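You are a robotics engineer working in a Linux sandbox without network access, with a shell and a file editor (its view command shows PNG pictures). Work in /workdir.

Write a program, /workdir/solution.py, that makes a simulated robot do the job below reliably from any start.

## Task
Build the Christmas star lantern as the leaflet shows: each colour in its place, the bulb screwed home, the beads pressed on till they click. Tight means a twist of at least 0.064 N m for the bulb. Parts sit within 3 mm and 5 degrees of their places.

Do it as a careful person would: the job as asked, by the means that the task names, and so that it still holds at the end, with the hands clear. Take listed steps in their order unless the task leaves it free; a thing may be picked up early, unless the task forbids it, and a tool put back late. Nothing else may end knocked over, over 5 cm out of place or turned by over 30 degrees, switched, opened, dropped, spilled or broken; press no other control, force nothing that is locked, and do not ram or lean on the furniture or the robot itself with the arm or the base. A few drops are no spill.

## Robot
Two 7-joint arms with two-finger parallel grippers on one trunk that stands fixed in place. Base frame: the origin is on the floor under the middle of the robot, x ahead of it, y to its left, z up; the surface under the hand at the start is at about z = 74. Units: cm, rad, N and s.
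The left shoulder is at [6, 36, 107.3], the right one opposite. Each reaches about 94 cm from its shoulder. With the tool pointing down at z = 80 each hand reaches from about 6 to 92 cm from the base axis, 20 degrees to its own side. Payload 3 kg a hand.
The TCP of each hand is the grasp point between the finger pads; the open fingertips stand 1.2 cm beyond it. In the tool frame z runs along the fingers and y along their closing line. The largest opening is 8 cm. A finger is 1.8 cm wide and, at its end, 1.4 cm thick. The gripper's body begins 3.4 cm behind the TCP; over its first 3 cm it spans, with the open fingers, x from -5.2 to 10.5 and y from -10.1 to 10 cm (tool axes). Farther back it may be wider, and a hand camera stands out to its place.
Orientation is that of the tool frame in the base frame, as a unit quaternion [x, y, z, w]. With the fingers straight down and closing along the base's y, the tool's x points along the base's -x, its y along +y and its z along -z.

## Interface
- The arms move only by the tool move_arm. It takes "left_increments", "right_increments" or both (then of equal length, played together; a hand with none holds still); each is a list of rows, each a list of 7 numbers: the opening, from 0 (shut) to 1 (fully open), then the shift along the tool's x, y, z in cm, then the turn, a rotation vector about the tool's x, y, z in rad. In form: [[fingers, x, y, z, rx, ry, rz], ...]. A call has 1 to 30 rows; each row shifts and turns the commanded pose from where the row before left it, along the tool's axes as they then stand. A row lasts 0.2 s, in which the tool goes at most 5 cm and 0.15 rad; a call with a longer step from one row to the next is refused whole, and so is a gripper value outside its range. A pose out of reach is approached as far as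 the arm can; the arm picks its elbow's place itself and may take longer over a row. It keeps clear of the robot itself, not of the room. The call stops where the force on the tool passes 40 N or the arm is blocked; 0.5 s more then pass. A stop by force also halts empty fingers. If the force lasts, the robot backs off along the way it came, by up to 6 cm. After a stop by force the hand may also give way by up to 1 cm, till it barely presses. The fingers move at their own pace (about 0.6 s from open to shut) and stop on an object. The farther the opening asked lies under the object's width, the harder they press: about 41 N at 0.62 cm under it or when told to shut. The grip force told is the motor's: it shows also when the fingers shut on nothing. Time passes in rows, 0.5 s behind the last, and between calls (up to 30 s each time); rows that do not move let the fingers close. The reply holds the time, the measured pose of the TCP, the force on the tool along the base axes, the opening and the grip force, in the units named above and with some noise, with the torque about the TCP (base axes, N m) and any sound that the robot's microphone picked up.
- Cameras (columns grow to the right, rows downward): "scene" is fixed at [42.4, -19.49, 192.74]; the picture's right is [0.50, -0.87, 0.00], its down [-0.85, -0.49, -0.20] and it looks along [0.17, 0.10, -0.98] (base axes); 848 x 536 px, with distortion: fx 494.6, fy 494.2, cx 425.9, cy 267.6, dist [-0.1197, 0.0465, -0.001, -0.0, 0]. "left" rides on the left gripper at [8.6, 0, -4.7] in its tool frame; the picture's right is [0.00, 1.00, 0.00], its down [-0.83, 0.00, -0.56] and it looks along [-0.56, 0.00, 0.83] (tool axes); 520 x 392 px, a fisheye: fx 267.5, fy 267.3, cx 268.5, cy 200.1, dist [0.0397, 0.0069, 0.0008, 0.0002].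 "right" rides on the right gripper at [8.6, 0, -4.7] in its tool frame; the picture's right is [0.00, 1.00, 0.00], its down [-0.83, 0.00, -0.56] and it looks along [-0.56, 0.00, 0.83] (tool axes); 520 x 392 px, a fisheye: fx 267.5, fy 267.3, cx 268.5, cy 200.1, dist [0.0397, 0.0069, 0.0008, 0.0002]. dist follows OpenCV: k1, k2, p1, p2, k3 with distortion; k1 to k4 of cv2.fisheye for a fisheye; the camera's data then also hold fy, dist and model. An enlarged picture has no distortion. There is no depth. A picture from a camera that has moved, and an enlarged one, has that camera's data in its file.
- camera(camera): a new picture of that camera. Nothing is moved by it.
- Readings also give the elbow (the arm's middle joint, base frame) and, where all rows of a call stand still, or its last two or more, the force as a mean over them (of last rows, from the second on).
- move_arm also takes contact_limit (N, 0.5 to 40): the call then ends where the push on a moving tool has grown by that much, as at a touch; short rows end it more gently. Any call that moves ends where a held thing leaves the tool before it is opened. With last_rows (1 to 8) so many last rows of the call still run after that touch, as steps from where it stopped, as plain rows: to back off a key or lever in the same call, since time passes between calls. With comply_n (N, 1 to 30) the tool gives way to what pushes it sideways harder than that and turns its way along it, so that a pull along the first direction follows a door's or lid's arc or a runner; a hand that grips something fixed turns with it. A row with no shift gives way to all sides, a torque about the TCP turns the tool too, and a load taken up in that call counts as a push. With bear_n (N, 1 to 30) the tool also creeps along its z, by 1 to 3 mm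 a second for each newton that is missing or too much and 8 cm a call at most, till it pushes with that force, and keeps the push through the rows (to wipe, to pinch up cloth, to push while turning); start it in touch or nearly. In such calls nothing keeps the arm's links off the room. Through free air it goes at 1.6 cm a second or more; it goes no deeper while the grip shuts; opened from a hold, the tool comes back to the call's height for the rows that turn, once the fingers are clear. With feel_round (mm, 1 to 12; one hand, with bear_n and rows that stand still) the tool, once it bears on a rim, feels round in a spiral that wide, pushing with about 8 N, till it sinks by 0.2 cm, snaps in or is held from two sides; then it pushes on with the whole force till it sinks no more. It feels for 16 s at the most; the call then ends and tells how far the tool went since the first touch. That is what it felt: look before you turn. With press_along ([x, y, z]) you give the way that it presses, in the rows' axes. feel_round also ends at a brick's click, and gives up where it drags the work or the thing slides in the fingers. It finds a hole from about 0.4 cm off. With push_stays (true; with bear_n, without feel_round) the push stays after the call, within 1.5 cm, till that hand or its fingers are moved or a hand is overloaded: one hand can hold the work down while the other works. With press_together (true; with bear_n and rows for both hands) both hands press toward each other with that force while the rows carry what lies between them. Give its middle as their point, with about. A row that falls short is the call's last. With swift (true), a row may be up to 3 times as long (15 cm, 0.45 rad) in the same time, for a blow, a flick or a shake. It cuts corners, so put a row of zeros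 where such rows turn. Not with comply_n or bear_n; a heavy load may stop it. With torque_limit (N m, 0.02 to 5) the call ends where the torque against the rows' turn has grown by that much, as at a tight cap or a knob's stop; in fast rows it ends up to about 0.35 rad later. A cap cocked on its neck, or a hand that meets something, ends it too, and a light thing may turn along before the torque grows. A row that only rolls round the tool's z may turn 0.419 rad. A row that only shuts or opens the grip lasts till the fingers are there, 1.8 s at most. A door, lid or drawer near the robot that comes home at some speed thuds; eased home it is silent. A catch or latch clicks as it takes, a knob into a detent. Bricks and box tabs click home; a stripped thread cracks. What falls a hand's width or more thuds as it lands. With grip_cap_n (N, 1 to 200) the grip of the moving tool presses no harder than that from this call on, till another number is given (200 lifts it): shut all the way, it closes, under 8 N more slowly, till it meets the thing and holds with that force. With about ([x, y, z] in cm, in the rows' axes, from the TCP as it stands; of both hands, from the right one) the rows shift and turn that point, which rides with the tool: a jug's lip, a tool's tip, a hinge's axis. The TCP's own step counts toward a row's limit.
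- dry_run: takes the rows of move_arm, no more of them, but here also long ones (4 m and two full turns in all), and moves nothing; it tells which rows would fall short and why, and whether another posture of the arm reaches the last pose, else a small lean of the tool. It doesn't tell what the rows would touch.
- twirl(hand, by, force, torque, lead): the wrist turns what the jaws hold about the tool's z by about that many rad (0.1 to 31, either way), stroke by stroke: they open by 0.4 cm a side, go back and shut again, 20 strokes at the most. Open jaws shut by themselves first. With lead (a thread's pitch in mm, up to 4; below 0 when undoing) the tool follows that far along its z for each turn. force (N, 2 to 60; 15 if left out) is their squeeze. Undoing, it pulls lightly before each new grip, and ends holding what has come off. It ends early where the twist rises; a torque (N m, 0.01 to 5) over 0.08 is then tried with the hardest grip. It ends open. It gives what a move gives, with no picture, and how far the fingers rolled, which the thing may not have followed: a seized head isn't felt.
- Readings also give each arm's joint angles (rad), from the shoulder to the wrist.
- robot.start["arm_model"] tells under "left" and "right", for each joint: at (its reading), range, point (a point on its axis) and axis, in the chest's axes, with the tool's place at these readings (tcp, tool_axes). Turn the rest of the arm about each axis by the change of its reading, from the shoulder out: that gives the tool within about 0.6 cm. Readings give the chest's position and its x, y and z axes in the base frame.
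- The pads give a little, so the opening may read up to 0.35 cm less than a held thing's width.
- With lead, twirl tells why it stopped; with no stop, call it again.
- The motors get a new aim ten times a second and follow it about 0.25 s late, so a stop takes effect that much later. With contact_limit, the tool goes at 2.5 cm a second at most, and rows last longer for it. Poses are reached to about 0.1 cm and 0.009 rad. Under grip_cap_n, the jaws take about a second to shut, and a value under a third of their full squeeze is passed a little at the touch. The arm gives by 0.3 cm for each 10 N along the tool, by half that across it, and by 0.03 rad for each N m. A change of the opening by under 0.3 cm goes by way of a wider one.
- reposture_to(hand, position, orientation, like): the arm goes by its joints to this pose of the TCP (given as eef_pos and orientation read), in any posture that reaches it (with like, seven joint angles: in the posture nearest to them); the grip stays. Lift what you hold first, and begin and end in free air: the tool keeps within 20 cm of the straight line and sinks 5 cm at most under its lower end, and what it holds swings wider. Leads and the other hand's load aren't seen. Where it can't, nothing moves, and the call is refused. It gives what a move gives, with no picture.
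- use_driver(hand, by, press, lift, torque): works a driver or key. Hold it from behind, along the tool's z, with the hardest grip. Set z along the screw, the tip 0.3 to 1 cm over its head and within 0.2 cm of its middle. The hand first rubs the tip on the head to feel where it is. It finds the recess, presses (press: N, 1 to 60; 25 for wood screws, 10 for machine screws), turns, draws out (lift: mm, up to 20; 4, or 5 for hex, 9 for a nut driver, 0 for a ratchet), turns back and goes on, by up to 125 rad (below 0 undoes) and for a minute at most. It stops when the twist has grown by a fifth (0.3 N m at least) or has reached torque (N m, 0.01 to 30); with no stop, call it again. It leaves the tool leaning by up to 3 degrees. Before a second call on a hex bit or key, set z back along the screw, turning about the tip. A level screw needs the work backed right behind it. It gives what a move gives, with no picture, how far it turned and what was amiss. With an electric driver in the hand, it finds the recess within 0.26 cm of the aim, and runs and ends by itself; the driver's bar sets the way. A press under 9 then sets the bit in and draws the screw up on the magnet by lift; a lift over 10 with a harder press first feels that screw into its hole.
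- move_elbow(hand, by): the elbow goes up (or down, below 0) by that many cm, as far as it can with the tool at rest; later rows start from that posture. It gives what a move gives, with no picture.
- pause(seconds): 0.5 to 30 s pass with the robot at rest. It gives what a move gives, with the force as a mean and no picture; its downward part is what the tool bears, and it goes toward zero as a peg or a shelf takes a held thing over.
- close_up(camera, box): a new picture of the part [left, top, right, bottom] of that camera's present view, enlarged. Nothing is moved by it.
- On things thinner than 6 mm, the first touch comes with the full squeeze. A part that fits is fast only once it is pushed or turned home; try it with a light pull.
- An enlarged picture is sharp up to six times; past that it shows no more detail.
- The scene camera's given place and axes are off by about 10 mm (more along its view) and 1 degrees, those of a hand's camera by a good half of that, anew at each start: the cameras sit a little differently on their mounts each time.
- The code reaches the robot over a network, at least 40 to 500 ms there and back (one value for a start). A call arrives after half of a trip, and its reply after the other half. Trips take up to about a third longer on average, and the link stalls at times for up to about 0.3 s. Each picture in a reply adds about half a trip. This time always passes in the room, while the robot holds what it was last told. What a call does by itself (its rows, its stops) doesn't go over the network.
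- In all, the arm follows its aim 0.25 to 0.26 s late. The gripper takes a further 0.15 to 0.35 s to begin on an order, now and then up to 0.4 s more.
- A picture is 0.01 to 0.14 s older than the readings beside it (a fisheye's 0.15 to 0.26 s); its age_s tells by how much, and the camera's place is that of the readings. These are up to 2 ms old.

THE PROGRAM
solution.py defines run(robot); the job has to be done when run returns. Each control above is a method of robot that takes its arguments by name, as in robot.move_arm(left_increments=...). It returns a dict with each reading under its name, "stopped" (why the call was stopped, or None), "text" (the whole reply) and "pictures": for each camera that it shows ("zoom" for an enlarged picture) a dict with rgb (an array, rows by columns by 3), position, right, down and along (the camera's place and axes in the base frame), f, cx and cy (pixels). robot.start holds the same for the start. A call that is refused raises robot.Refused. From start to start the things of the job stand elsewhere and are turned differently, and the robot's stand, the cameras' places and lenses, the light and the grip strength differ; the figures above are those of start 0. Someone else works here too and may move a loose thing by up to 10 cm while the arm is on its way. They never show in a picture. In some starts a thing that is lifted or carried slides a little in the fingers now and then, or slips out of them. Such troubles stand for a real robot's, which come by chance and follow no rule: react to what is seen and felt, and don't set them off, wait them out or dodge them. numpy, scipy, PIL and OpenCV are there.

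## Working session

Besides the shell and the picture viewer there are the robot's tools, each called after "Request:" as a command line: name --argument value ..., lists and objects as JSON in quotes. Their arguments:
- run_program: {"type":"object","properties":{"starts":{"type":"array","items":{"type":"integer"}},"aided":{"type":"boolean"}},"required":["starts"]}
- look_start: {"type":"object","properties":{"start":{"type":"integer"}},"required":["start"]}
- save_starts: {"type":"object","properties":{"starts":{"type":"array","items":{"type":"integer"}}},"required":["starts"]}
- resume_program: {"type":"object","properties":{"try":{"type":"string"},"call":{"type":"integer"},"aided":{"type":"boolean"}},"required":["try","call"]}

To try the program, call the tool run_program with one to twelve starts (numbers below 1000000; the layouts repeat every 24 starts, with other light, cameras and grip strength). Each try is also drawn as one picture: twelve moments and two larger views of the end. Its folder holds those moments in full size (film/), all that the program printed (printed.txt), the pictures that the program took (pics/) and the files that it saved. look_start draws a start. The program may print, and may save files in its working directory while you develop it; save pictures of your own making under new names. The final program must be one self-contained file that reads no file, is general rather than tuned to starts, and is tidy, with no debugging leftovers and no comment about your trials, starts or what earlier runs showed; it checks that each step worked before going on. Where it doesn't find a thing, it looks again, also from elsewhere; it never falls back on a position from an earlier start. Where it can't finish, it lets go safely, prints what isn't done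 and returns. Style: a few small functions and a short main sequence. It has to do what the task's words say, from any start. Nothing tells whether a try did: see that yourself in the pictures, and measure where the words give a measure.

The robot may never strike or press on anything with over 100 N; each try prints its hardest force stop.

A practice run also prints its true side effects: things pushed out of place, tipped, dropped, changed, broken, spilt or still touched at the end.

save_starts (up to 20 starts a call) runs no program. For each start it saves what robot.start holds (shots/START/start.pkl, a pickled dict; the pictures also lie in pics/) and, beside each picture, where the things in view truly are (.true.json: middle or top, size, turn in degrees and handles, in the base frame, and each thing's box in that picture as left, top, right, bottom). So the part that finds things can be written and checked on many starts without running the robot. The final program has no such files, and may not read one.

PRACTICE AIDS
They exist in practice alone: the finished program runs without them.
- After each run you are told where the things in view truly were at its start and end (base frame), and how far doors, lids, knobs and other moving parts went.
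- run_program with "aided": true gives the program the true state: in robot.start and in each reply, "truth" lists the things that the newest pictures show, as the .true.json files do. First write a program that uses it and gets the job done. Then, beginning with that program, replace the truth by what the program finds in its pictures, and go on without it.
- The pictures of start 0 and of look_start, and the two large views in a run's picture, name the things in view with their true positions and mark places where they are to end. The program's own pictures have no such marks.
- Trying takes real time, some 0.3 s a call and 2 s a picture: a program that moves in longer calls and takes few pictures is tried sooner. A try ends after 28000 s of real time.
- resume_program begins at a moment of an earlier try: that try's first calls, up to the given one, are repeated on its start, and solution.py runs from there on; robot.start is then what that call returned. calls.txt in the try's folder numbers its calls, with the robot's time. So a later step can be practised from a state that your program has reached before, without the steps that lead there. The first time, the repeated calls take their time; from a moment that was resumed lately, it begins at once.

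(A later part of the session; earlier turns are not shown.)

```bash
cd /workdir && sed -n 960,1453p solution.py
```

```text
            hand = self.use(getattr(self, side))
            self.travel(hand, tool_pose((x, y, self.table.level + HIGH), 0))
            views.append(hand.look())
        self.surveys += 1
        self.table.slant[:] = 2.
        self.table.note(views)

    def candidates(self, kind):
        """Yields likely places of a thing of that kind, and looks over the table anew when they run out."""
        for surveyed in (False, True, True):
            if surveyed:
                self.survey()
            tried = []
            for _ in range(5):
                left = [place for place in self.table.places(kind, surveyed) if all(norm(place - old) > 1.5 for old in tried)]
                tried += left[:1]
                yield from left[:1]

    def frame_view(self, hand, place, turn=0., lean=-.35, distance=28.):
        """A close-up of the whole frame."""
        yaw = hand.bearing(place)[1] + turn
        T = tool_pose((0, 0, 0), yaw, lean, yaw)
        self.travel(hand, pose(place - apply(T @ hand.camera, distance * UP)) @ T)
        return hand.close_up(cylinder(place, 14.5, 2))

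    def spot_frame(self):
        place = next(self.candidates(self.landmark()[0]), None)
        if place is None:
            raise Trouble('the frame is not in sight')
        return place

    def sight_frame(self, hand, view, place, like, spread):
        """Fits the frame near a place, turned by fifths to the heading 'like' if there is one."""
        kind, seat = self.landmark()
        T = fit_any_turn(kind, place + seat[:3, 3], view)[0] @ inv(seat)
        if like is not None:
            T = T @ pose(yaw=FIFTH * round((heading(like) - heading(T)) / FIFTH))
        others = [(part.shape, T @ own) for part, own in self.built if part is not kind]
        T, score = fit(kind.shape, T @ seat, [view], spread, others, rounds=4)
        if score < (FAIR_FIT if others else GOOD_FIT):
            self.table.sightings[kind] = []
            raise Trouble('the frame was not made out')
        return hand, view, T @ inv(seat)

    def calibrate(self):
        """Finds the frame, and from several views of it how the cameras sit on the hands."""
        place, spread = self.spot_frame(), np.array([.5, .5, .8, .02, .02, .02])
        hand = self.use(self.left)
        self.travel(hand, hand.lookout(place, self.table.level + 26, 13))
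        sights = [self.sight_frame(hand, hand.close_up(cylinder(place, 15.5, 2)), place, None, spread)]
        hand = self.use(self.right)
        for angle in ((-1.1, .1, 31), (1.3, 0, 31), ()):
            sights.append(self.sight_frame(hand, self.frame_view(hand, place, *angle), place, sights[0][2], spread))
        frame, self.left.mount, self.right.mount = fit_mounts(sights)
        self.table.level = frame[2, 3]
        self.set_frame(turn_to_loop(frame, [View(view.picture, hand.mount, view.fingers) for hand, view, _ in sights]))

    def set_frame(self, T):
        self.frame, self.table.lantern = T, around(T[:2, 3], 13.2)

    def check_frame(self, view, others=(), play=.1):
        """Follows a small shift of the frame; tells whether it was found."""
        kind, seat = self.landmark()
        others = [*others, *(thing for thing in self.lantern() if thing[0] is not kind.shape)]
        T, score = fit(kind.shape, self.frame @ seat, [view], sliding(play, .08 * play), others)
        if score > FAIR_FIT:
            self.set_frame(T @ inv(seat))
        return score > FAIR_FIT

    def locate_frame(self):
        """Measures the frame from above, after a search if it has been moved."""
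        if self.check_frame(self.frame_view(self.use(self.right), self.frame[:3, 3]), play=.4):
            return
        self.table.lantern[:] = False
        self.survey()
        place, hand = self.spot_frame(), self.use(self.right)
        views = [self.frame_view(hand, place, *angle) for angle in ((1.3, 0, 31), ())]
        self.set_frame(turn_to_loop(self.sight_frame(hand, views[1], place, self.frame, sliding(.2, .02))[2], views))

    def screened(self, hand, T, points):
        """The share of the points that the lantern hides from the camera of a hand at T."""
        return hidden(points, (T @ hand.camera)[:3, 3], self.lantern()).mean()

    def look_over(self, place, height, turns=(0.,)):
        """Brings the handier hand to where it has the place in view; returns that hand."""
        right, left = self.right.bearing(place)[0], self.left.bearing(place)[0]
        hand, obstacles = self.use(self.right if right < max(77.5, left) else self.left), self.obstacles()
        poses = [hand.lookout(place, self.table.level + height, back, turn) for turn in turns for back in (6, 9, 12, 15)]
        marks = circle(.6, .8, count=6) + place
        self.travel(hand, min(poses, key=lambda T: round(self.cost(hand, T, 8, obstacles) + self.screened(hand, T, marks), 1)))
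        return hand

    def inspect(self, kind, place):
        """Measures a thing that was sighted at a place; returns the hand over it and its pose, if it is there."""
        hand = self.look_over(place, 18 + kind.radius)
        self.table.note([hand.look()])
        again = [seen for seen in self.table.places(kind, True) if norm(seen - place) < 4]
        if again or kind not in FANS:
            place = (again or [place])[0]
            T, score = fit_any_turn(kind, place, hand.close_up(cylinder(place, kind.radius + 1.2, kind.height)))
            if score > SURE_FIT:
                return hand, T
        self.table.strike(kind, place)
        return self.hunt(kind, place, NEARBY) if again and (kind.waist or score > FAINT_FIT) else None

    def hunt(self, kind, place, radius):
        """Like inspect, for a thing that may lie any way, anywhere within the radius and on other things."""
        views, region = [], around(place, radius)
        self.hunts += 1
        for side in (-1, 1):
            turns = side * np.array([.6, .9, 1.3, 1.8]) + .25 * (self.hunts % 3 - 1)
            hand = self.look_over(place, 16 + kind.radius + .7 * radius, turns)
            views.append(hand.close_up(cylinder(place, radius + kind.radius + 1, kind.height + 2)))
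        if kind in FANS:
            region &= TopView(hand.look(), self.table.level, self.table.top).colours[kind.colour]
        spots = GRID[::2, ::2][region[::2, ::2]]
        if not len(spots):
            return None
        if radius >= WHOLE_FRAME:
            self.check_frame(views[1], play=.3)
        T, score = fit_any_way(kind, np.insert(spots, 2, self.table.level, axis=1), views, self.lantern())
        found = self.table.under(kind.middle(T))
        if radius > NEARBY:
            return self.hunt(kind, found, NEARBY) if score > FAINT_FIT else None
        expected = norm(found - place) < .3 and norm(found - self.frame[:3, 3]) > FRAME.radius
        if score < (FAINT_FIT if expected else FAIR_FIT):
            return None
        self.leads.insert(0, (found, NEARBY))
        return hand, T

    def find(self, kind):
        """Goes and measures a loose thing of that kind; returns the hand that is over it and its pose."""
        while self.leads:
            if found := self.hunt(kind, *self.leads.pop(0)):
                return found
        for place in self.candidates(kind):
            if found := self.inspect(kind, place):
                return found
        rim = apply(self.frame, polar(FRAME.radius, FIFTHS + self.surveys))
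        self.leads = [(self.frame[:3, 3], WHOLE_FRAME), *((place, AROUND) for place in rim)]
        raise Trouble(f'no {kind.name} was made out')


# ---------------------------------------------------------------- handling the parts

TURNS = np.arange(0, 2 * PI, PI / 18)
HELD_SPREAD = np.array([.25, .06, .25, .02, .1, .08])
TOPPLED = .8


def grasps(hand, kind, T):
    """Tool poses in which a thing can be taken from its top; a leaning one if it is too far for that."""
    if kind is HOOP:
        spots = [fifth + side * PI / 10 for fifth in FIFTHS for side in (-1, 1)]
        return [T @ tool_pose(polar(10.8, spot, kind.hold), spot + side * PI / 2) for spot in spots for side in (-1, 1)]
    place = apply(T, kind.hold * UP)
    upright = [T @ tool_pose(kind.hold * UP, yaw) for yaw in TURNS]
    if hand.slack(upright[0]) > 2:
        return upright
    outward = hand.bearing(place)[1]
    leaning = [tool_pose(place + .35 * lean * UP, outward + PI, lean, outward) for lean in np.arange(.1, .81, .1)]
    return [next((grasp for grasp in leaning if hand.slack(grasp) > 2), leaning[-1])]


def waist_grasps(kind, T):
    """Tool poses in which a bulb or bead can be taken however it lies."""
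    return [tool_pose(kind.middle(T) + polar(shift, yaw, rise), yaw, lean, yaw)
            for yaw in foot_heading(T) + TURNS[::2] for rise in (.65, .95) for shift in (0, -.5, .5) for lean in (0, -.35, .35)]


class Handler(Bench):
    """Takes parts and brings them to where they are wanted."""

    refuge = None       # where on the table the part in hand goes if something is amiss
    failed = ()         # grasps that were tried in vain since the last one that worked

    def stands(self, T):
        """Whether a thing stands upright on the table itself, clear of the frame."""
        return tilt(T) < .06 and T[2, 3] < self.table.level + .35 and norm(T[:2, 3] - self.frame[:2, 3]) > 14.2

    def gape(self, kind, T):
        return kind.width + (1.7 if self.stands(T) else 1.2)

    def plan(self, hand, kind, T, grips, goals):
        """The handiest of the grasps (as the thing's pose in the tool) and the goal that goes with it."""
        def taking(grasp):
            held = inv(grasp) @ T
            askew = abs(held[1, 2]) + tilt(grasp @ DOWN) + abs(kind.middle(held)[0]) / 2
            repeated = sum(3 * (grasp[:3, 1] @ tried[:3, 1]) ** 16 for tried in self.failed)
            blind = 0 if self.stands(T) else self.screened(hand, raised(grasp, 5), apply(T, circle(.6, .8, count=6)))
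            return askew + repeated + blind + self.cost(hand, grasp, gape, here) + intrusion(apply(grasp, surface), things, .3)

        gape, things = self.gape(kind, T), [*self.lantern(), (kind.shape, T)]
        here, there = self.obstacles(around(T[:2, 3], kind.radius + .8) | self.table.lantern), self.obstacles()
        surface = np.r_[BODY, finger_surface(gape)]
        takings = sorted(((taking(grasp), inv(grasp) @ T) for grasp in grips), key=lambda option: option[0])[:60]
        options = [(cost + self.cost(hand, goal @ inv(held), gape, there), held, goal) for cost, held in takings for goal in goals]
        return min(options, key=lambda option: option[0])[1:]

    def pick(self, hand, kind, T, held):
        """Takes a thing that is at about T, after a last look from close by."""
        hand.opening = self.gape(kind, T)
        self.travel(hand, raised(T @ inv(held), 5))
        view = hand.close_up(cylinder(kind.middle(T) - kind.waist * UP, kind.radius + 1.5, kind.height))
        spread = sliding(.2, .04 * bool(kind.period)) if self.stands(T) else np.array([.2, .2, .15, .05, .05, .05])
        T, score = fit(kind.shape, T, [view], spread, self.lantern())
        if score < FAIR_FIT:
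            self.leads[:1] = [(place, AROUND) for place, _ in self.leads[:1] if score > FAINT_FIT]
            raise Trouble(f'the {kind.name} is no longer there')
        grasp, leeway = T @ inv(held), .3 if tilt(T) < TOPPLED else .6
        self.failed += (grasp,)
        hand.move(raised(grasp, kind.height - kind.hold + 1.8 if self.stands(T) else 5))
        if hand.feel(grasp, step=.3) and hand.T[2, 3] > grasp[2, 3] + leeway:
            raise Trouble(f'the fingers met something at the {kind.name}')
        hand.grip(0, BULB_GRIP if kind is BULB else FULL_GRIP)
        held = inv(hand.T) @ T
        off_centre = 0 if kind is HOOP else apply(held, inv(held)[2, 3] * UP)[1]
        hand.kind, hand.held = kind, pose((0, -off_centre, 0)) @ held
        if not hand.holds() or hand.T[2, 3] > grasp[2, 3] + leeway + .2:
            raise Trouble(f'the fingers did not get the {kind.name}')
        self.leads, self.failed = [], ()
        self.table.strike(kind, T[:2, 3])

    def carry(self, hand, goal, height):
        """Carries a thing to that height over its goal and sees how it sits in the fingers; returns the view."""
        kind = hand.kind
        self.travel(hand, raised(goal, height) @ inv(hand.held))
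        if not hand.holds():
            raise Trouble(f'the {kind.name} slipped out')
        load = apply(hand.load(), cylinder(0, kind.radius + .8, kind.height))
        view = hand.close_up(np.r_[load, cylinder(goal[:3, 3], 5.5, 0)])
        spread = HELD_SPREAD * [1, 1, 1, 1, 1, bool(kind.period)]
        T, score = fit_near_or_far(kind.shape, hand.load(), view, spread, pivot=hand.T)
        if score > FAINT_FIT:
            hand.held = inv(hand.T) @ T
        return view

    def put_down(self, hand):
        """Sets the thing in hand on its refuge and notes it there."""
        kind, goal = hand.kind, self.refuge
        self.carry(hand, goal, 2.2)
        hand.feel(raised(goal, -.2) @ inv(hand.held), force=2.5, step=.1)
        if self.stands(goal):
            self.table.sightings[kind].append((goal[:2, 3], 2.))
        else:
            self.leads = [(self.table.under(kind.middle(goal)), NEARBY)]
        hand.let_go()

    def free_place(self, hand, room, least=46., most=74.):
        """A bare place with room round it, within the hand's reach and that far from the right shoulder."""
        bare = distance_to(~self.table.top | self.table.occupied() | self.table.lantern | (self.table.slant > 1))
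        own, right = (norm(GRID - arm.shoulder[:2], axis=-1) for arm in (hand, self.right))
        amiss = np.abs(right - right.clip(least, most)) + (own - 74).clip(0) + 9 * (GRID[..., 0] < 42)
        merit = np.minimum(bare, room) - .02 * np.maximum(own, right) - amiss
        return self.table.under(GRID.reshape(-1, 2)[merit.argmax()])

    def setting_aside(self, hand, kind, T):
        """Grasps and goals that stand a thing on a free place."""
        place = self.free_place(hand, kind.radius + 4)
        grips = waist_grasps(kind, T) if kind.waist and not self.stands(T) else grasps(hand, kind, T)
        return grips, [pose(place, heading(T) + turn) for turn in TURNS[::3]]

    def laying_out(self, hand, kind, T):
        """Grasps and a goal that lay a toppled thing where there is room to stand it up, its foot pointing away."""
        place = self.free_place(hand, 11, 62, 72) + kind.width / 2 * UP
        return waist_grasps(kind, T), [pose(place, self.right.bearing(place)[1] - foot_heading(T)) @ pose(-kind.middle(T)) @ T]

    def standing_up(self, hand, kind, T):
        """A grasp that leans one way, and a goal, upright or about to rock upright, at which it leans the other way."""
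        place, foot, lean = self.free_place(hand, 11, 49, 55), foot_heading(T), max(0, kind.lying - 1.35)
        outward = hand.bearing(place)[1]
        goal = twist([*place + lean * kind.width / 2 * UP, *polar(lean, outward - PI / 2)])
        return [tool_pose(kind.middle(T) + polar(-.42, foot, .9), foot, .5, foot)], [goal @ pose(yaw=heading(T) + outward - foot)]

    def fetch(self, kind, seat):
        """Gets a part to stand where the right hand can take it, unless it is in its seat; returns its pose."""
        way = None
        for _ in range(5):
            hand, T = self.find(kind)
            within_reach = any(hand.slack(grasp) > 1.9 and tilt(grasp @ DOWN) < .1 for grasp in grasps(hand, kind, T))
            if hand is self.right and within_reach and self.stands(T) or self.is_seated(kind, seat, T, kind in FASTENED):
                return T
            if not kind.waist or tilt(T) < TOPPLED:
                way = self.setting_aside
            elif way == self.laying_out and hand is self.right and np.cos(foot_heading(T) - hand.bearing(T[:3, 3])[1]) > .7:
                way = self.standing_up
            else:
                way = self.laying_out
            held, self.refuge = self.plan(hand, kind, T, *way(hand, kind, T))
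            self.pick(hand, kind, T, held)
            self.put_down(hand)
        raise Trouble(f'the {kind.name} could not be brought within reach')

    def is_seated(self, kind, seat, T, loosely=False):
        off = inv(self.frame @ seat) @ T
        askew = max(tilt(off), abs(wrap(heading(off), kind.period)) if kind.period else 0)
        if loosely:
            return norm(off[:2, 3]) < .5 and off[2, 3] < 1.3 and askew < .3
        return norm(off[:2, 3]) < FITTINGS[kind].play and abs(off[2, 3]) < .22 and askew < .07

    def trace(self, hand):
        """Looks over the table for what a hand has lost; if it is not there, notes where else it may be."""
        kind, place = hand.kind, self.table.under(hand.load()[:2, 3])
        over_frame = norm(place - self.frame[:3, 3]) < 19
        self.leads = [(self.frame[:3, 3], WHOLE_FRAME)] * int(over_frame) + [(place, AROUND)]
        hand.let_go()
        self.survey()
        if len(self.table.places(kind)) >= tally(kind, STEPS) - tally(kind, self.built):
            self.leads = []

    def empty_hands(self):
        for hand in (self.left, self.right):
            if hand.miss() > .35:
                hand.aim = hand.T
            if hand.holds():
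                self.put_down(self.use(hand))
            elif hand.kind:
                self.trace(hand)
            elif hand.opening == 0:
                hand.let_go()


# ---------------------------------------------------------------- building

@dataclass
class Fitting:
    """How a part goes into its seat; 'hover' and 'entry' are heights of its foot in the frame."""
    hover: float
    entry: float
    short: float = .3       # it is in when it stands less than this over its seat
    end: float = -.1        # how far over its seat it is guided
    inset: float = 0.       # it passes the rim this much nearer the middle
    play: float = .28       # how far to the side it may seem to sit


FITTINGS = {REFLECTOR: Fitting(3.4, 2.6, .5, .3), BULB: Fitting(3.6, 2.6, 1.05), POINT: Fitting(4.2, 2.4),
            **dict.fromkeys(FANS, Fitting(4.6, 2.5, inset=.2)),
            DOME: Fitting(6.2, 2.2), HOOP: Fitting(5.2, 4.5, play=1.), BEAD: Fitting(5.2, 4.5, .5, -.2)}
FASTENED = BULB, BEAD
BULB_GRIP, FIRM_GRIP, TIGHT, ATTEMPTS = 16, 28, .18, 7
STEPS = [(REFLECTOR, pose(FLOOR * UP)), (BULB, pose(UP)),
         *((POINT, pose(polar(6.12, turn, FLOOR), turn)) for turn in FIFTHS),
         *((kind, pose(polar(7.745, turn, FLOOR), turn))
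           for kind, turn in zip((GREEN, BLUE, YELLOW, BLUE, GREEN), FIFTHS + FIFTH / 2)),
         (DOME, pose(FLOOR * UP, FIFTH / 2)), (HOOP, pose(2.28 * UP)),
         *((BEAD, pose(polar(PIN_RING, turn, 3.2))) for turn in FIFTHS)]


class Builder(Handler):
    """Puts the parts into the frame with the right hand."""

    shaken = False      # whether the frame may have shifted since it was last seen

    def draw_near(self, by):
        """Draws the lantern by its nearest pin toward the right shoulder."""
        self.locate_frame()
        hand, obstacles = self.right, self.obstacles()
        pin = min(polar(PIN_RING, FIFTHS), key=lambda place: hand.bearing(apply(self.frame, place))[0])
        grips = [self.frame @ tool_pose(pin + (PIN_TOP + .4) * UP, yaw) for yaw in TURNS]
        hand.opening, self.shaken = BEAD.width + 1.5, True
        self.travel(hand, raised(min(grips, key=lambda T: self.cost(hand, T, hand.opening, obstacles)), 2))
        hand.feel(raised(hand.aim, -2))
        hand.grip(0)
        if hand.width < .2:
            raise Trouble('the fingers did not get the pin')
        start, pull = hand.T, self.frame[:3, :3] @ pin / PIN_RING
        hand.feel(pose(by * pull) @ hand.aim, force=12., step=.3)
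        self.set_frame(pose((hand.T - start)[:3, 3] @ pull * pull) @ self.frame)
        hand.let_go()

    def shortfall(self, seat):
        return (inv(self.frame @ seat) @ self.right.load())[2, 3]

    def lower(self, seat):
        """Carries the part over its seat and feels it down; tells whether it went in."""
        def over(z, inset=0.):
            return self.frame @ seat @ pose((-inset, 0, z - seat[2, 3])) @ inv(hand.held)

        hand, kind = self.right, self.right.kind
        way = FITTINGS[kind]
        view = self.carry(hand, self.frame @ seat, way.hover - seat[2, 3])
        if not any(self.check_frame(view, [(kind.shape, hand.load())], play) for play in (.1, .4)):
            raise Trouble('the frame is no longer where it was')
        entry = over(way.entry, way.inset)
        hand.move(over(way.hover, way.inset), raised(entry, .5), step=1.5, rest=1)
        if hand.feel(entry):
            return False
        hand.settle(entry, apply(hand.held, circle(min(kind.radius, 2), 0, count=8)))
        fix = hand.aim @ inv(entry)
        path = [over(1.75, way.inset), over(1.6, .03)] * bool(way.inset) + [over(seat[2, 3] + way.end)]
        hand.feel(*(fix @ T for T in path), step=.1)
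        if self.shortfall(seat) > way.short:
            hand.search(8, 2.5)
        return self.shortfall(seat) < way.short and hand.holds()

    def insert(self, kind, seat, T):
        """Takes a part from the table and sets it into its seat, whichever way round is handiest."""
        hand = self.right
        turns = np.arange(0, 2 * PI - .01, kind.period) if kind.period else TURNS
        held, goal = self.plan(hand, kind, T, grasps(hand, kind, T), [self.frame @ seat @ pose(yaw=turn) for turn in turns])
        seat, self.refuge, hand.clicked = inv(self.frame) @ goal, T, False
        self.pick(hand, kind, T, held)
        if not any(self.lower(seat) for _ in range(3)):
            raise Trouble(f'the {kind.name} does not go in')

    def take_in_place(self, kind, T):
        """Takes hold again of a part that stands in its seat."""
        self.pick(self.right, kind, T, self.plan(self.right, kind, T, grasps(self.right, kind, T), [T])[0])

    def screw_home(self):
        """Twirls the bulb in, then twists on, bearing down so that the frame stays, till it is felt tight twice."""
        hand, axes, felt = self.right, self.right.aim[:3, :3], 0
        if not any(hand.twirl(BULB_GRIP) for _ in range(3)):
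            raise Trouble('the bulb does not take in its thread')
        start = pose(hand.aim[:3, 3], axes=axes)
        for _ in range(5):
            hand.move(start)
            hand.grip(0, FIRM_GRIP)
            hand.move(raised(start, -.15), rest=1)
            stroke = [raised(start, -.15 - .004 * k) @ pose(yaw=.025 * k) for k in range(1, 22)]
            felt += 'torque' in (hand.play(hand.steps(stroke, 1.), torque_limit=TIGHT) or '')
            if felt == 2:
                return
            hand.grip(BULB.width + 1.2)
        raise Trouble('the bulb does not get tight')

    def press_on(self, seat):
        for force in (12., 25.):
            self.right.feel(raised(self.right.aim, -max(0, self.shortfall(seat)) - force / 25), force=force, step=.1)
            if self.right.clicked:
                return
        raise Trouble('the bead does not click')

    def sits(self, kind, seat, view):
        """Tells whether the view shows the part in its seat."""
        self.check_frame(view, [(kind.shape, self.frame @ seat)], .2)
        spread = np.array([.2, .2, .3, .08, .08, .04 * bool(kind.period)])
        T, score = fit_near_or_far(kind.shape, self.frame @ seat, view, spread, self.lantern())
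        return score > FAIR_FIT and self.is_seated(kind, seat, T)

    def verify(self, kind, seat):
        hand, place = self.right, apply(self.frame, seat[:3, 3])
        if not (self.sits(kind, seat, hand.close_up(cylinder(place, max(6.5, kind.radius + 1), kind.height)))
                or self.sits(kind, seat, self.frame_view(hand, self.frame[:3, 3]))):
            raise Trouble(f'the {kind.name} is not in its seat')

    def install(self, kind, seat):
        """One step of the leaflet."""
        self.empty_hands()
        slack = self.right.slack(self.frame @ seat @ tool_pose(kind.hold * UP, 0))
        if slack < 1:
            self.draw_near(2.7 - slack)
        T = self.fetch(kind, seat)
        if self.shaken:
            self.locate_frame()
        if self.stands(T):
            self.insert(kind, seat, T)
        elif kind in FASTENED:
            self.take_in_place(kind, pose(T[:3, 3]))
        self.right.kind, self.leads = None, [(self.frame[:3, 3], WHOLE_FRAME)]
        if kind is BULB:
            self.screw_home()
        if kind is BEAD:
            self.press_on(seat)
        self.right.let_go()
        self.verify(kind, seat)
        self.built.append((kind, seat))
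        self.leads, self.shaken = [], kind in (BULB, HOOP)

    def persist(self, step, *arguments):
        """Does a step, again and again if mishaps get in its way; tells whether it was done."""
        for _ in range(ATTEMPTS):
            try:
                step(*arguments)
                return True
            except (Trouble, self.robot.Refused) as trouble:
                print(f'Mishap: {trouble}.')
                self.shaken = True
        return False

    def withdraw(self):
        self.empty_hands()
        self.park(self.left)
        self.park(self.right)


def run(robot):
    builder, steps = Builder(robot), list(STEPS)
    if builder.persist(builder.calibrate):
        while steps and builder.persist(builder.install, *steps[0]):
            steps.pop(0)
    if not builder.persist(builder.withdraw):
        print('Not done: taking the hands clear.')
    print('Not done: ' + ', '.join(kind.name for kind, _ in steps) + '.' if steps else 'The lantern is built.')
```

Request:
run_program --starts '[153,154,155,156,157,158]'

```text
start 153: the program ran to its end; ended at 1244 s after 558 calls; force stops 0; side effects: none; picture: runs/026_start153/film.png
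truly, at the start (base frame, cm): lantern frame middle [67.6, -11.0, 76.1], turned -92.0 degrees; star point middle [54.6, -28.6, 75.4], turned -96.0 degrees; fan pane middle [76.3, 24.7, 75.4], turned 178.0 degrees; star point middle [54.6, -36.5, 75.4], turned -90.0 degrees; fan pane middle [61.8, 12.8, 75.4], turned -92.0 degrees; star point middle [53.0, -45.9, 75.4], turned -75.0 degrees; fan pane middle [70.3, 13.7, 75.4], turned -86.0 degrees; star point middle [53.8, -61.5, 75.4], turned 129.0 degrees; fan pane middle [84.6, 8.2, 75.4], turned 26.0 degrees; star point middle [51.8, 15.3, 75.4], turned 45.0 degrees; fan pane middle [79.5, 36.6, 75.4], turned -176.0 degrees; shell dome middle [71.5, -45.4, 77.7], turned -65.0 degrees; reflector middle [66.2, 35.2, 74.7], turned -98.0 degrees; hoop middle [73.2, -41.1, 74.4], turned -79.0 degrees; bulb middle [65.3, 26.4, 76.0], turned 34.0 degrees; bead middle [72.4, 4.8, 74.8], turned 87.0 degrees
truly, at the end (base frame, cm): lantern frame middle [70.9, -14.0, 76.1], turned -91.0 degrees; star point middle [63.4, -18.1, 76.0], turned 125.0 degrees; fan pane middle [76.1, -9.5, 76.0], turned -56.0 degrees; star point middle [71.9, -7.1, 76.0], turned -19.0 degrees; fan pane middle [66.8, -21.4, 76.0], turned 161.0 degrees; star point middle [63.7, -9.6, 76.0], turned 53.0 degrees; fan pane middle [61.6, -13.8, 76.0], turned 89.0 degrees; star point middle [71.5, -20.8, 76.0], turned -164.0 degrees; fan pane middle [67.2, -6.3, 76.0], turned 17.0 degrees; star point middle [76.7, -14.1, 76.0], turned -91.0 degrees; fan pane middle [75.8, -18.8, 76.0], turned -127.0 degrees; shell dome middle [68.9, -14.0, 78.3], turned -91.0 degrees; hoop middle [69.4, -14.0, 76.7], turned -19.0 degrees; bead middle [80.7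, -14.3, 78.0], turned 106.0 degrees; bead middle [60.4, -7.1, 78.0], turned 159.0 degrees; bead middle [60.1, -20.4, 78.0], turned 157.0 degrees
Mishap: the frame is no longer where it was.
The lantern is built.

start 154: the program ran to its end; ended at 1290 s after 542 calls; force stops 0; side effects: none; picture: runs/026_start154/film.png
truly, at the start (base frame, cm): lantern frame middle [69.1, -15.3, 76.1], turned -90.0 degrees; star point middle [54.7, -34.0, 75.4], turned -94.0 degrees; fan pane middle [86.3, 28.8, 75.4], turned -103.0 degrees; star point middle [54.6, -41.5, 75.4], turned -90.0 degrees; fan pane middle [56.9, 6.3, 75.4], turned 0.0 degrees; star point middle [53.8, -49.0, 75.4], turned -83.0 degrees; fan pane middle [68.8, 7.3, 75.4], turned -95.0 degrees; star point middle [52.1, -68.6, 75.4], turned -98.0 degrees; fan pane middle [79.7, 5.6, 75.4], turned 118.0 degrees; star point middle [47.6, -4.9, 75.4], turned 30.0 degrees; fan pane middle [72.4, 27.5, 75.4], turned -63.0 degrees; shell dome middle [76.4, -47.0, 77.7], turned -46.0 degrees; reflector middle [60.7, 27.0, 74.7], turned 113.0 degrees; hoop middle [73.2, -49.2, 74.4], turned -76.0 degrees; bulb middle [60.6, 19.4, 76.0], turned -141.0 degrees; bead middle [87.4, 5.5, 74.8], turned -85.0 degrees
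truly, at the end (base frame, cm): lantern frame middle [68.9, -15.5, 76.1], turned -89.0 degrees; star point middle [69.5, -8.6, 76.0], turned -17.0 degrees; fan pane middle [74.0, -20.1, 76.0], turned -125.0 degrees; star point middle [74.6, -15.4, 76.0], turned -90.0 degrees; fan pane middle [64.9, -7.9, 76.0], turned 19.0 degrees; star point middle [61.5, -11.4, 76.0], turned 55.0 degrees; fan pane middle [59.5, -15.6, 76.0], turned 91.0 degrees; star point middle [61.5, -19.9, 76.0], turned 127.0 degrees; fan pane middle [65.1, -23.2, 76.0], turned 163.0 degrees; star point middle [69.8, -22.3, 76.0], turned -161.0 degrees; fan pane middle [73.7, -10.8, 76.0], turned -53.0 degrees; shell dome middle [67.2, -16.0, 78.3], turned -17.0 degrees; hoop middle [67.5, -15.5, 76.7], turned -89.0 degrees; bead middle [78.7, -15.4, 78.0], turned 44.0 degrees; bead middle [70.8, -4.7, 78.0], turned -162.0 degrees; bead middle [58.2, -9.0, 78.0], turned -21.0 degrees
Mishap: the left arm did not get there: stopped in row 8 (left hand): the held thing left the tool; the commanded pose is now the measured one.
The lantern is built.

start 155: the program ran to its end; ended at 1219 s after 601 calls; force stops 0; side effects: none; picture: runs/026_start155/film.png
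truly, at the start (base frame, cm): lantern frame middle [63.1, -11.2, 76.1], turned -92.0 degrees; star point middle [49.6, -28.6, 75.4], turned -96.0 degrees; fan pane middle [78.0, 31.4, 75.4], turned -166.0 degrees; star point middle [44.5, -36.4, 75.4], turned 9.0 degrees; fan pane middle [57.5, 11.3, 75.4], turned -87.0 degrees; star point middle [48.0, -44.2, 75.4], turned -85.0 degrees; fan pane middle [68.2, 12.0, 75.4], turned -69.0 degrees; star point middle [46.9, -52.5, 75.4], turned 115.0 degrees; fan pane middle [80.8, 19.7, 75.4], turned 1.0 degrees; star point middle [48.5, 11.8, 75.4], turned -80.0 degrees; fan pane middle [65.9, 38.7, 75.4], turned -77.0 degrees; shell dome middle [66.7, -40.4, 77.7], turned -74.0 degrees; reflector middle [46.2, 19.6, 74.7], turned -88.0 degrees; hoop middle [67.5, -40.5, 74.4], turned -76.0 degrees; bulb middle [56.8, 35.2, 76.0], turned 49.0 degrees; bead middle [42.5, 1.4, 74.8], turned -19.0 degrees
truly, at the end (base frame, cm): lantern frame middle [63.1, -11.6, 76.1], turned -93.0 degrees; star point middle [68.9, -11.9, 76.0], turned -93.0 degrees; fan pane middle [67.8, -16.5, 76.0], turned -129.0 degrees; star point middle [63.4, -18.6, 76.0], turned -165.0 degrees; fan pane middle [59.6, -3.9, 76.0], turned 16.0 degrees; star point middle [55.6, -15.5, 76.0], turned 123.0 degrees; fan pane middle [53.6, -11.0, 76.0], turned 87.0 degrees; star point middle [56.0, -7.0, 76.0], turned 51.0 degrees; fan pane middle [58.6, -19.0, 76.0], turned 159.0 degrees; star point middle [64.2, -4.9, 76.0], turned -21.0 degrees; fan pane middle [68.2, -7.3, 76.0], turned -57.0 degrees; shell dome middle [61.4, -12.0, 78.3], turned -21.0 degrees; hoop middle [61.6, -11.6, 76.7], turned -93.0 degrees; bead middle [64.4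, -22.5, 78.0], turned 46.0 degrees; bead middle [52.8, -4.4, 78.0], turned 82.0 degrees; bead middle [72.8, -12.1, 78.0], turned 38.0 degrees
The lantern is built.

start 156: the program ran to its end; ended at 1597 s after 607 calls; force stops 0; side effects: parol bead2 on the floor; picture: runs/026_start156/film.png
truly, at the start (base frame, cm): lantern frame middle [69.1, -30.1, 76.1], turned -92.0 degrees; star point middle [51.4, -48.4, 75.4], turned -106.0 degrees; fan pane middle [83.4, 10.9, 75.4], turned 85.0 degrees; star point middle [51.6, -56.8, 75.4], turned -84.0 degrees; fan pane middle [60.6, -5.9, 75.4], turned 124.0 degrees; star point middle [52.1, -64.2, 75.4], turned -91.0 degrees; fan pane middle [71.6, -7.5, 75.4], turned -92.0 degrees; star point middle [52.7, -72.8, 75.4], turned 133.0 degrees; fan pane middle [82.6, -7.7, 75.4], turned -161.0 degrees; star point middle [51.4, 19.9, 75.4], turned 50.0 degrees; fan pane middle [71.5, 9.0, 75.4], turned -78.0 degrees; shell dome middle [75.7, -64.5, 77.7], turned -99.0 degrees; reflector middle [62.8, 9.6, 74.7], turned -68.0 degrees; hoop middle [74.2, -61.9, 74.4], turned -73.0 degrees; bulb middle [61.5, 21.2, 76.0], turned 28.0 degrees; bead middle [48.9, 1.1, 74.8], turned 110.0 degrees
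truly, at the end (base frame, cm): lantern frame middle [56.7, -38.7, 76.1], turned -94.0 degrees; star point middle [57.9, -32.0, 76.0], turned -22.0 degrees; fan pane middle [61.9, -34.3, 76.0], turned -58.0 degrees; star point middle [49.1, -42.4, 76.0], turned 122.0 degrees; fan pane middle [53.3, -30.9, 76.0], turned 14.0 degrees; star point middle [49.6, -34.1, 76.0], turned 50.0 degrees; fan pane middle [47.2, -38.0, 76.0], turned 86.0 degrees; star point middle [62.5, -39.1, 76.0], turned -94.0 degrees; fan pane middle [52.2, -46.0, 76.0], turned 158.0 degrees; star point middle [57.0, -45.5, 76.0], turned -166.0 degrees; fan pane middle [61.3, -43.7, 76.0], turned -130.0 degrees; shell dome middle [55.0, -39.1, 78.3], turned -22.0 degrees; hoop middle [55.2, -38.7, 76.7], turned -22.0 degrees; bead middle [66.4, -39.4, 78.0], turned 102.0 degrees; bead middle [59.3, -28.1, 78.0], turned 103.0 degrees; bead middle [47.2, -28.4, 74.8], turned 13.0 degrees
Mishap: the fingers did not get the green fan pane.
Mishap: the frame is no longer where it was.
Mishap: no blue fan pane was made out.
Mishap: the fingers met something at the blue fan pane.
Mishap: no bead was made out.
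Mishap: the fingers met something at the bead.
Mishap: the fingers met something at the bead.
Mishap: the fingers met something at the bead.
Mishap: the fingers met something at the bead.
Mishap: the fingers met something at the bead.
Mishap: the fingers met something at the bead.
Not done: bead, bead, bead.

start 157: the program ran to its end; ended at 1186 s after 501 calls; force stops 0; side effects: none; picture: runs/026_start157/film.png
truly, at the start (base frame, cm): lantern frame middle [72.6, -20.0, 76.1], turned -90.0 degrees; star point middle [56.3, -38.3, 75.4], turned -90.0 degrees; fan pane middle [76.6, 20.0, 75.4], turned -108.0 degrees; star point middle [52.9, -46.2, 75.4], turned -97.0 degrees; fan pane middle [61.4, 3.4, 75.4], turned -79.0 degrees; star point middle [52.6, -57.1, 75.4], turned -80.0 degrees; fan pane middle [70.3, 0.6, 75.4], turned -85.0 degrees; star point middle [62.9, -73.7, 75.4], turned -178.0 degrees; fan pane middle [82.2, -0.1, 75.4], turned -136.0 degrees; star point middle [51.0, 29.6, 75.4], turned -86.0 degrees; fan pane middle [89.4, 15.9, 75.4], turned -159.0 degrees; shell dome middle [73.2, -50.0, 77.7], turned -77.0 degrees; reflector middle [66.1, 24.1, 74.7], turned 15.0 degrees; hoop middle [73.5, -52.9, 74.4], turned -91.0 degrees; bulb middle [59.6, 21.9, 76.0], turned 171.0 degrees; bead middle [55.1, 8.3, 74.8], turned -167.0 degrees
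truly, at the end (base frame, cm): lantern frame middle [72.4, -20.3, 76.1], turned -89.0 degrees; star point middle [73.1, -13.5, 76.0], turned -17.0 degrees; fan pane middle [77.2, -15.7, 76.0], turned -53.0 degrees; star point middle [65.1, -24.7, 76.0], turned 127.0 degrees; fan pane middle [68.6, -27.9, 76.0], turned 163.0 degrees; star point middle [65.0, -16.3, 76.0], turned 55.0 degrees; fan pane middle [63.0, -20.5, 76.0], turned 91.0 degrees; star point middle [78.0, -20.2, 76.0], turned -89.0 degrees; fan pane middle [68.3, -12.8, 76.0], turned 19.0 degrees; star point middle [73.2, -27.2, 76.0], turned -161.0 degrees; fan pane middle [77.3, -24.9, 76.0], turned -126.0 degrees; shell dome middle [70.4, -20.4, 78.3], turned -90.0 degrees; reflector middle [70.9, -20.3, 75.2], turned -74.0 degrees; hoop middle [70.9, -20.4, 76.7], turned -89.0 degrees; bulb middle [70.8, -20.4, 77.0], turned 112.0 degrees; bead middle [61.8, -27.1, 78.0], turned -133.0 degrees
The lantern is built.

start 158: the program ran to its end; ended at 873 s after 401 calls; force stops 0; side effects: none; picture: runs/026_start158/film.png
truly, at the start (base frame, cm): lantern frame middle [63.2, -30.0, 76.1], turned -91.0 degrees; star point middle [46.9, -51.1, 75.4], turned -96.0 degrees; fan pane middle [76.2, 14.1, 75.4], turned 179.0 degrees; star point middle [49.9, -62.8, 75.4], turned 57.0 degrees; fan pane middle [54.0, -1.7, 75.4], turned -9.0 degrees; star point middle [48.4, -80.7, 75.4], turned 158.0 degrees; fan pane middle [67.2, -9.5, 75.4], turned -95.0 degrees; star point middle [50.5, -72.3, 75.4], turned -91.0 degrees; fan pane middle [83.4, -1.3, 75.4], turned -67.0 degrees; star point middle [50.4, -11.8, 75.4], turned -84.0 degrees; fan pane middle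 [60.5, 16.8, 75.4], turned -50.0 degrees; shell dome middle [68.2, -59.2, 77.7], turned -61.0 degrees; reflector middle [75.5, -12.3, 74.7], turned 103.0 degrees; hoop middle [68.9, -62.1, 74.4], turned -85.0 degrees; bulb middle [60.0, -9.1, 76.0], turned 141.0 degrees; bead middle [45.1, -21.1, 74.8], turned -10.0 degrees
truly, at the end (base frame, cm): lantern frame middle [62.6, -30.4, 76.1], turned -92.0 degrees; star point middle [55.4, -25.9, 76.0], turned 51.0 degrees; fan pane middle [67.2, -35.2, 76.0], turned -128.0 degrees; star point middle [63.5, -23.6, 76.0], turned -21.0 degrees; fan pane middle [58.9, -22.6, 76.0], turned 17.0 degrees; star point middle [55.1, -34.3, 76.0], turned 124.0 degrees; fan pane middle [53.2, -30.0, 76.0], turned 88.0 degrees; star point middle [68.2, -30.6, 76.0], turned -92.0 degrees; fan pane middle [58.3, -37.7, 76.0], turned 160.0 degrees; star point middle [63.0, -37.2, 76.0], turned -164.0 degrees; fan pane middle [67.6, -25.9, 76.0], turned -56.0 degrees; shell dome middle [60.6, -30.3, 78.3], turned -92.0 degrees; reflector middle [61.0, -30.3, 75.2], turned 101.0 degrees; hoop middle [61.0, -30.3, 76.7], turned -20.0 degrees; bulb middle [61.0, -30.3, 77.0], turned 131.0 degrees; bead middle [64.9, -19.7, 78.0], turned -10.0 degrees
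The lantern is built.
```

View /workdir/runs/026_start156/film.png

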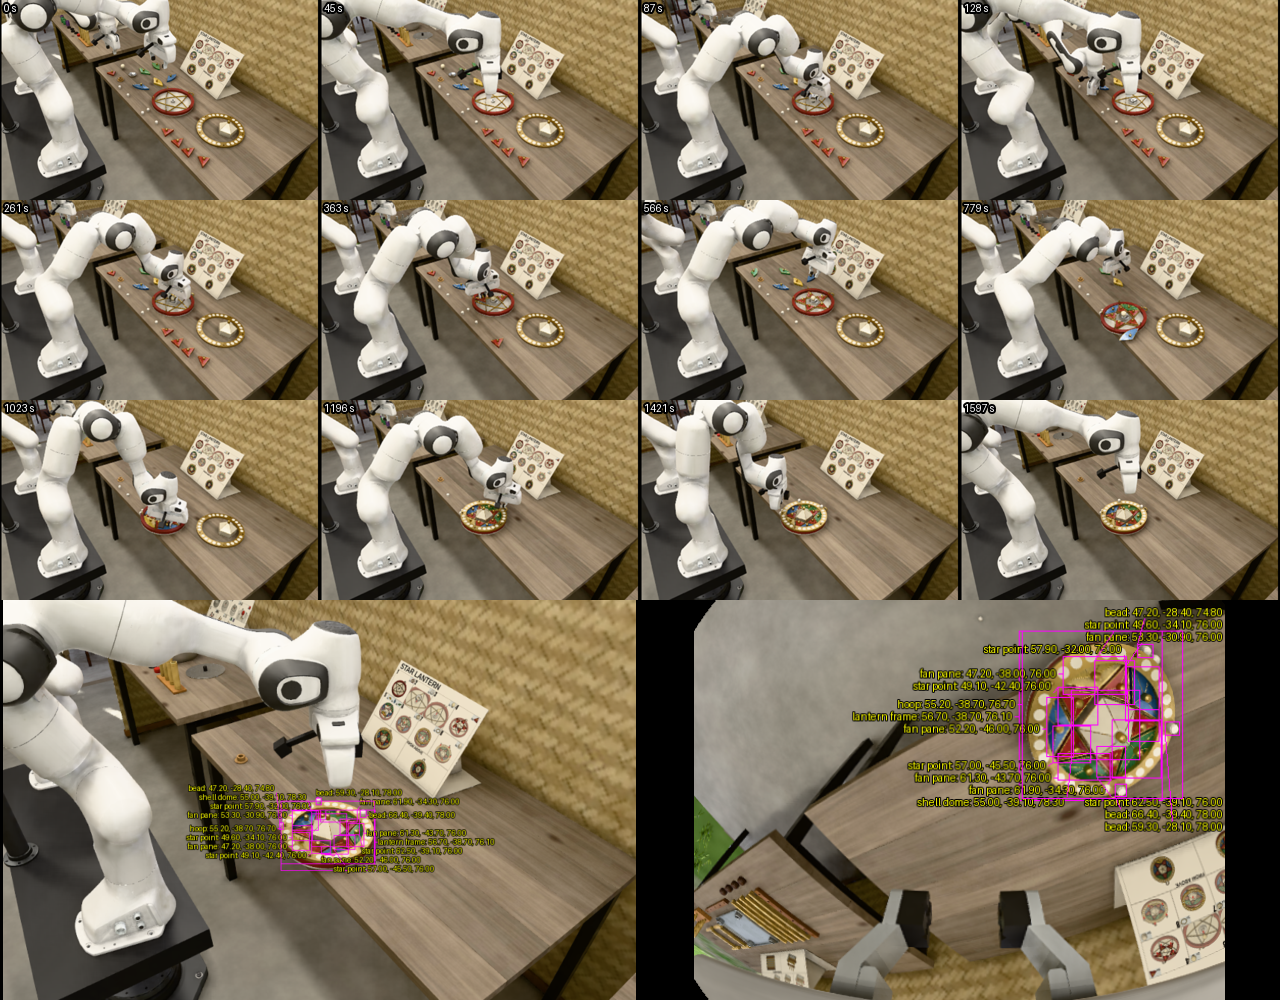

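```bash
cd /workdir && ls runs/026_start156 runs/026_start156/film && cat runs/026_start156/calls.txt | cut -c1-260 | sed -n 380,610p
```

```text
runs/026_start156:
calls.txt
film
film.png
pics
printed.txt
solution.py

runs/026_start156/film:
00_0s.png
01_45s.png
02_87s.png
03_128s.png
04_261s.png
05_363s.png
06_566s.png
07_779s.png
08_1023s.png
09_1196s.png
10_1421s.png
11_1597s.png
380 937.0 s move_arm
381 937.2 s close_up
382 938.7 s move_arm
383 942.4 s move_arm
384 946.2 s move_arm
385 946.4 s close_up
386 950.0 s move_arm
387 950.2 s close_up
388 950.4 s camera
389 969.5 s move_arm
390 969.6 s close_up
391 971.0 s move_arm
392 975.3 s move_arm
393 976.5 s move_arm
394 982.5 s move_arm
395 982.6 s close_up
396 988.5 s move_arm
397 989.9 s move_arm
398 991.3 s move_arm
399 993.7 s move_arm
400 993.8 s camera
401 995.3 s close_up
402 1000.1 s move_arm
403 1000.2 s close_up
404 1004.2 s move_arm
405 1004.4 s close_up
406 1005.9 s move_arm
407 1008.1 s move_arm
408 1009.4 s move_arm
409 1013.3 s move_arm
410 1013.5 s close_up
411 1015.4 s move_arm
412 1017.1 s move_arm
413 1018.1 s move_arm
414 1023.4 s move_arm
415 1024.6 s move_arm
416 1026.1 s move_arm
417 1026.2 s close_up
418 1030.3 s move_arm
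419 1034.2 s move_arm
420 1034.4 s camera
421 1036.3 s close_up
422 1042.6 s move_arm
423 1043.8 s pause
424 1045.1 s move_arm
425 1045.2 s close_up
426 1046.7 s move_arm
427 1048.9 s move_arm
428 1050.2 s move_arm
429 1053.3 s move_arm
430 1053.5 s close_up
431 1059.0 s move_arm
432 1060.2 s move_arm
433 1061.7 s move_arm
434 1066.1 s move_arm
435 1070.1 s move_arm
436 1070.2 s camera
437 1072.1 s close_up
438 1077.5 s move_arm
439 1077.6 s close_up
440 1079.1 s move_arm
441 1081.3 s move_arm
442 1082.6 s move_arm
443 1087.1 s move_arm
444 1087.2 s close_up
445 1089.2 s move_arm
446 1090.8 s move_arm
447 1091.8 s move_arm
448 1097.1 s move_arm
449 1098.4 s move_arm
450 1099.8 s move_arm
451 1099.9 s close_up
452 1103.3 s move_arm
453 1104.6 s pause
454 1105.8 s move_arm
455 1106.0 s camera
456 1107.8 s close_up
457 1111.6 s move_arm
458 1111.8 s close_up
459 1113.2 s move_arm
460 1115.5 s move_arm
461 1116.8 s move_arm
462 1120.9 s move_arm
463 1121.1 s close_up
464 1123.2 s move_arm
465 1124.9 s move_arm
466 1129.2 s move_arm
467 1130.4 s move_arm
468 1131.9 s move_arm
469 1132.0 s close_up
470 1135.7 s move_arm
471 1135.9 s camera
472 1137.8 s close_up
473 1141.9 s move_arm
474 1142.0 s close_up
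475 1143.6 s move_arm
476 1145.5 s move_arm
477 1147.2 s move_arm
478 1151.2 s move_arm
479 1151.3 s close_up
480 1153.0 s move_arm
481 1154.6 s move_arm
482 1160.3 s move_arm
483 1161.4 s move_arm
484 1162.9 s move_arm
485 1163.0 s close_up
486 1167.5 s move_arm
487 1167.7 s camera
488 1169.1 s close_up
489 1172.6 s move_arm
490 1172.8 s close_up
491 1177.7 s move_arm
492 1177.8 s close_up
493 1179.2 s move_arm
494 1181.5 s move_arm
495 1182.7 s move_arm
496 1187.4 s move_arm
497 1187.6 s close_up
498 1189.2 s move_arm
499 1190.8 s move_arm
500 1193.5 s move_arm
501 1195.8 s move_arm
502 1197.7 s move_arm
503 1199.3 s move_arm
504 1200.8 s move_arm
505 1201.0 s close_up
506 1204.7 s move_arm
507 1204.8 s camera
508 1206.3 s close_up
509 1210.2 s move_arm
510 1210.3 s close_up
511 1211.8 s move_arm
512 1214.1 s move_arm
513 1215.3 s move_arm
514 1218.6 s move_arm
515 1218.8 s close_up
516 1220.3 s move_arm
517 1222.0 s move_arm
518 1223.0 s move_arm
519 1225.5 s move_arm
520 1227.6 s move_arm
521 1229.5 s move_arm
522 1230.8 s move_arm
523 1232.2 s move_arm
524 1232.4 s close_up
525 1235.8 s move_arm
526 1235.9 s camera
527 1238.5 s move_arm
528 1238.6 s camera
529 1242.4 s move_arm
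530 1242.6 s camera
531 1245.3 s move_arm
532 1245.5 s camera
533 1248.0 s move_arm
534 1252.2 s move_arm
535 1252.3 s camera
536 1255.5 s move_arm
537 1255.7 s camera
538 1258.7 s move_arm
539 1258.8 s camera
540 1270.5 s move_arm
541 1273.2 s move_arm
542 1273.3 s camera
543 1275.7 s move_arm
544 1275.8 s camera
545 1278.8 s move_arm
546 1278.9 s camera
547 1281.3 s move_arm
548 1285.2 s move_arm
549 1285.4 s camera
550 1288.2 s move_arm
551 1288.3 s camera
552 1290.9 s move_arm
553 1291.1 s camera
554 1303.0 s move_arm
555 1305.9 s move_arm
556 1306.0 s close_up
557 1309.7 s move_arm
558 1309.8 s close_up
559 1342.6 s move_arm
560 1342.7 s close_up
561 1346.3 s move_arm
562 1346.5 s close_up
563 1378.6 s move_arm
564 1378.7 s close_up
565 1380.2 s move_arm
566 1383.1 s move_arm
567 1385.6 s move_arm
568 1385.7 s close_up
569 1389.4 s move_arm
570 1389.5 s close_up
571 1420.5 s move_arm
572 1420.7 s close_up
573 1422.1 s move_arm
574 1425.8 s move_arm
575 1428.3 s move_arm
576 1428.5 s close_up
577 1432.1 s move_arm
578 1432.3 s close_up
579 1465.2 s move_arm
580 1465.3 s close_up
581 1466.8 s move_arm
582 1469.0 s move_arm
583 1471.6 s move_arm
584 1471.8 s close_up
585 1475.4 s move_arm
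586 1475.6 s close_up
587 1505.5 s move_arm
588 1505.6 s close_up
589 1507.1 s move_arm
590 1510.0 s move_arm
591 1512.5 s move_arm
592 1512.6 s close_up
593 1516.1 s move_arm
594 1516.3 s close_up
595 1545.3 s move_arm
596 1545.4 s close_up
597 1546.9 s move_arm
598 1549.5 s move_arm
599 1552.1 s move_arm
600 1552.2 s close_up
601 1555.7 s move_arm
602 1555.8 s close_up
603 1588.0 s move_arm
604 1588.1 s close_up
605 1589.6 s move_arm
606 1593.2 s move_arm
607 1596.7 s move_arm
```

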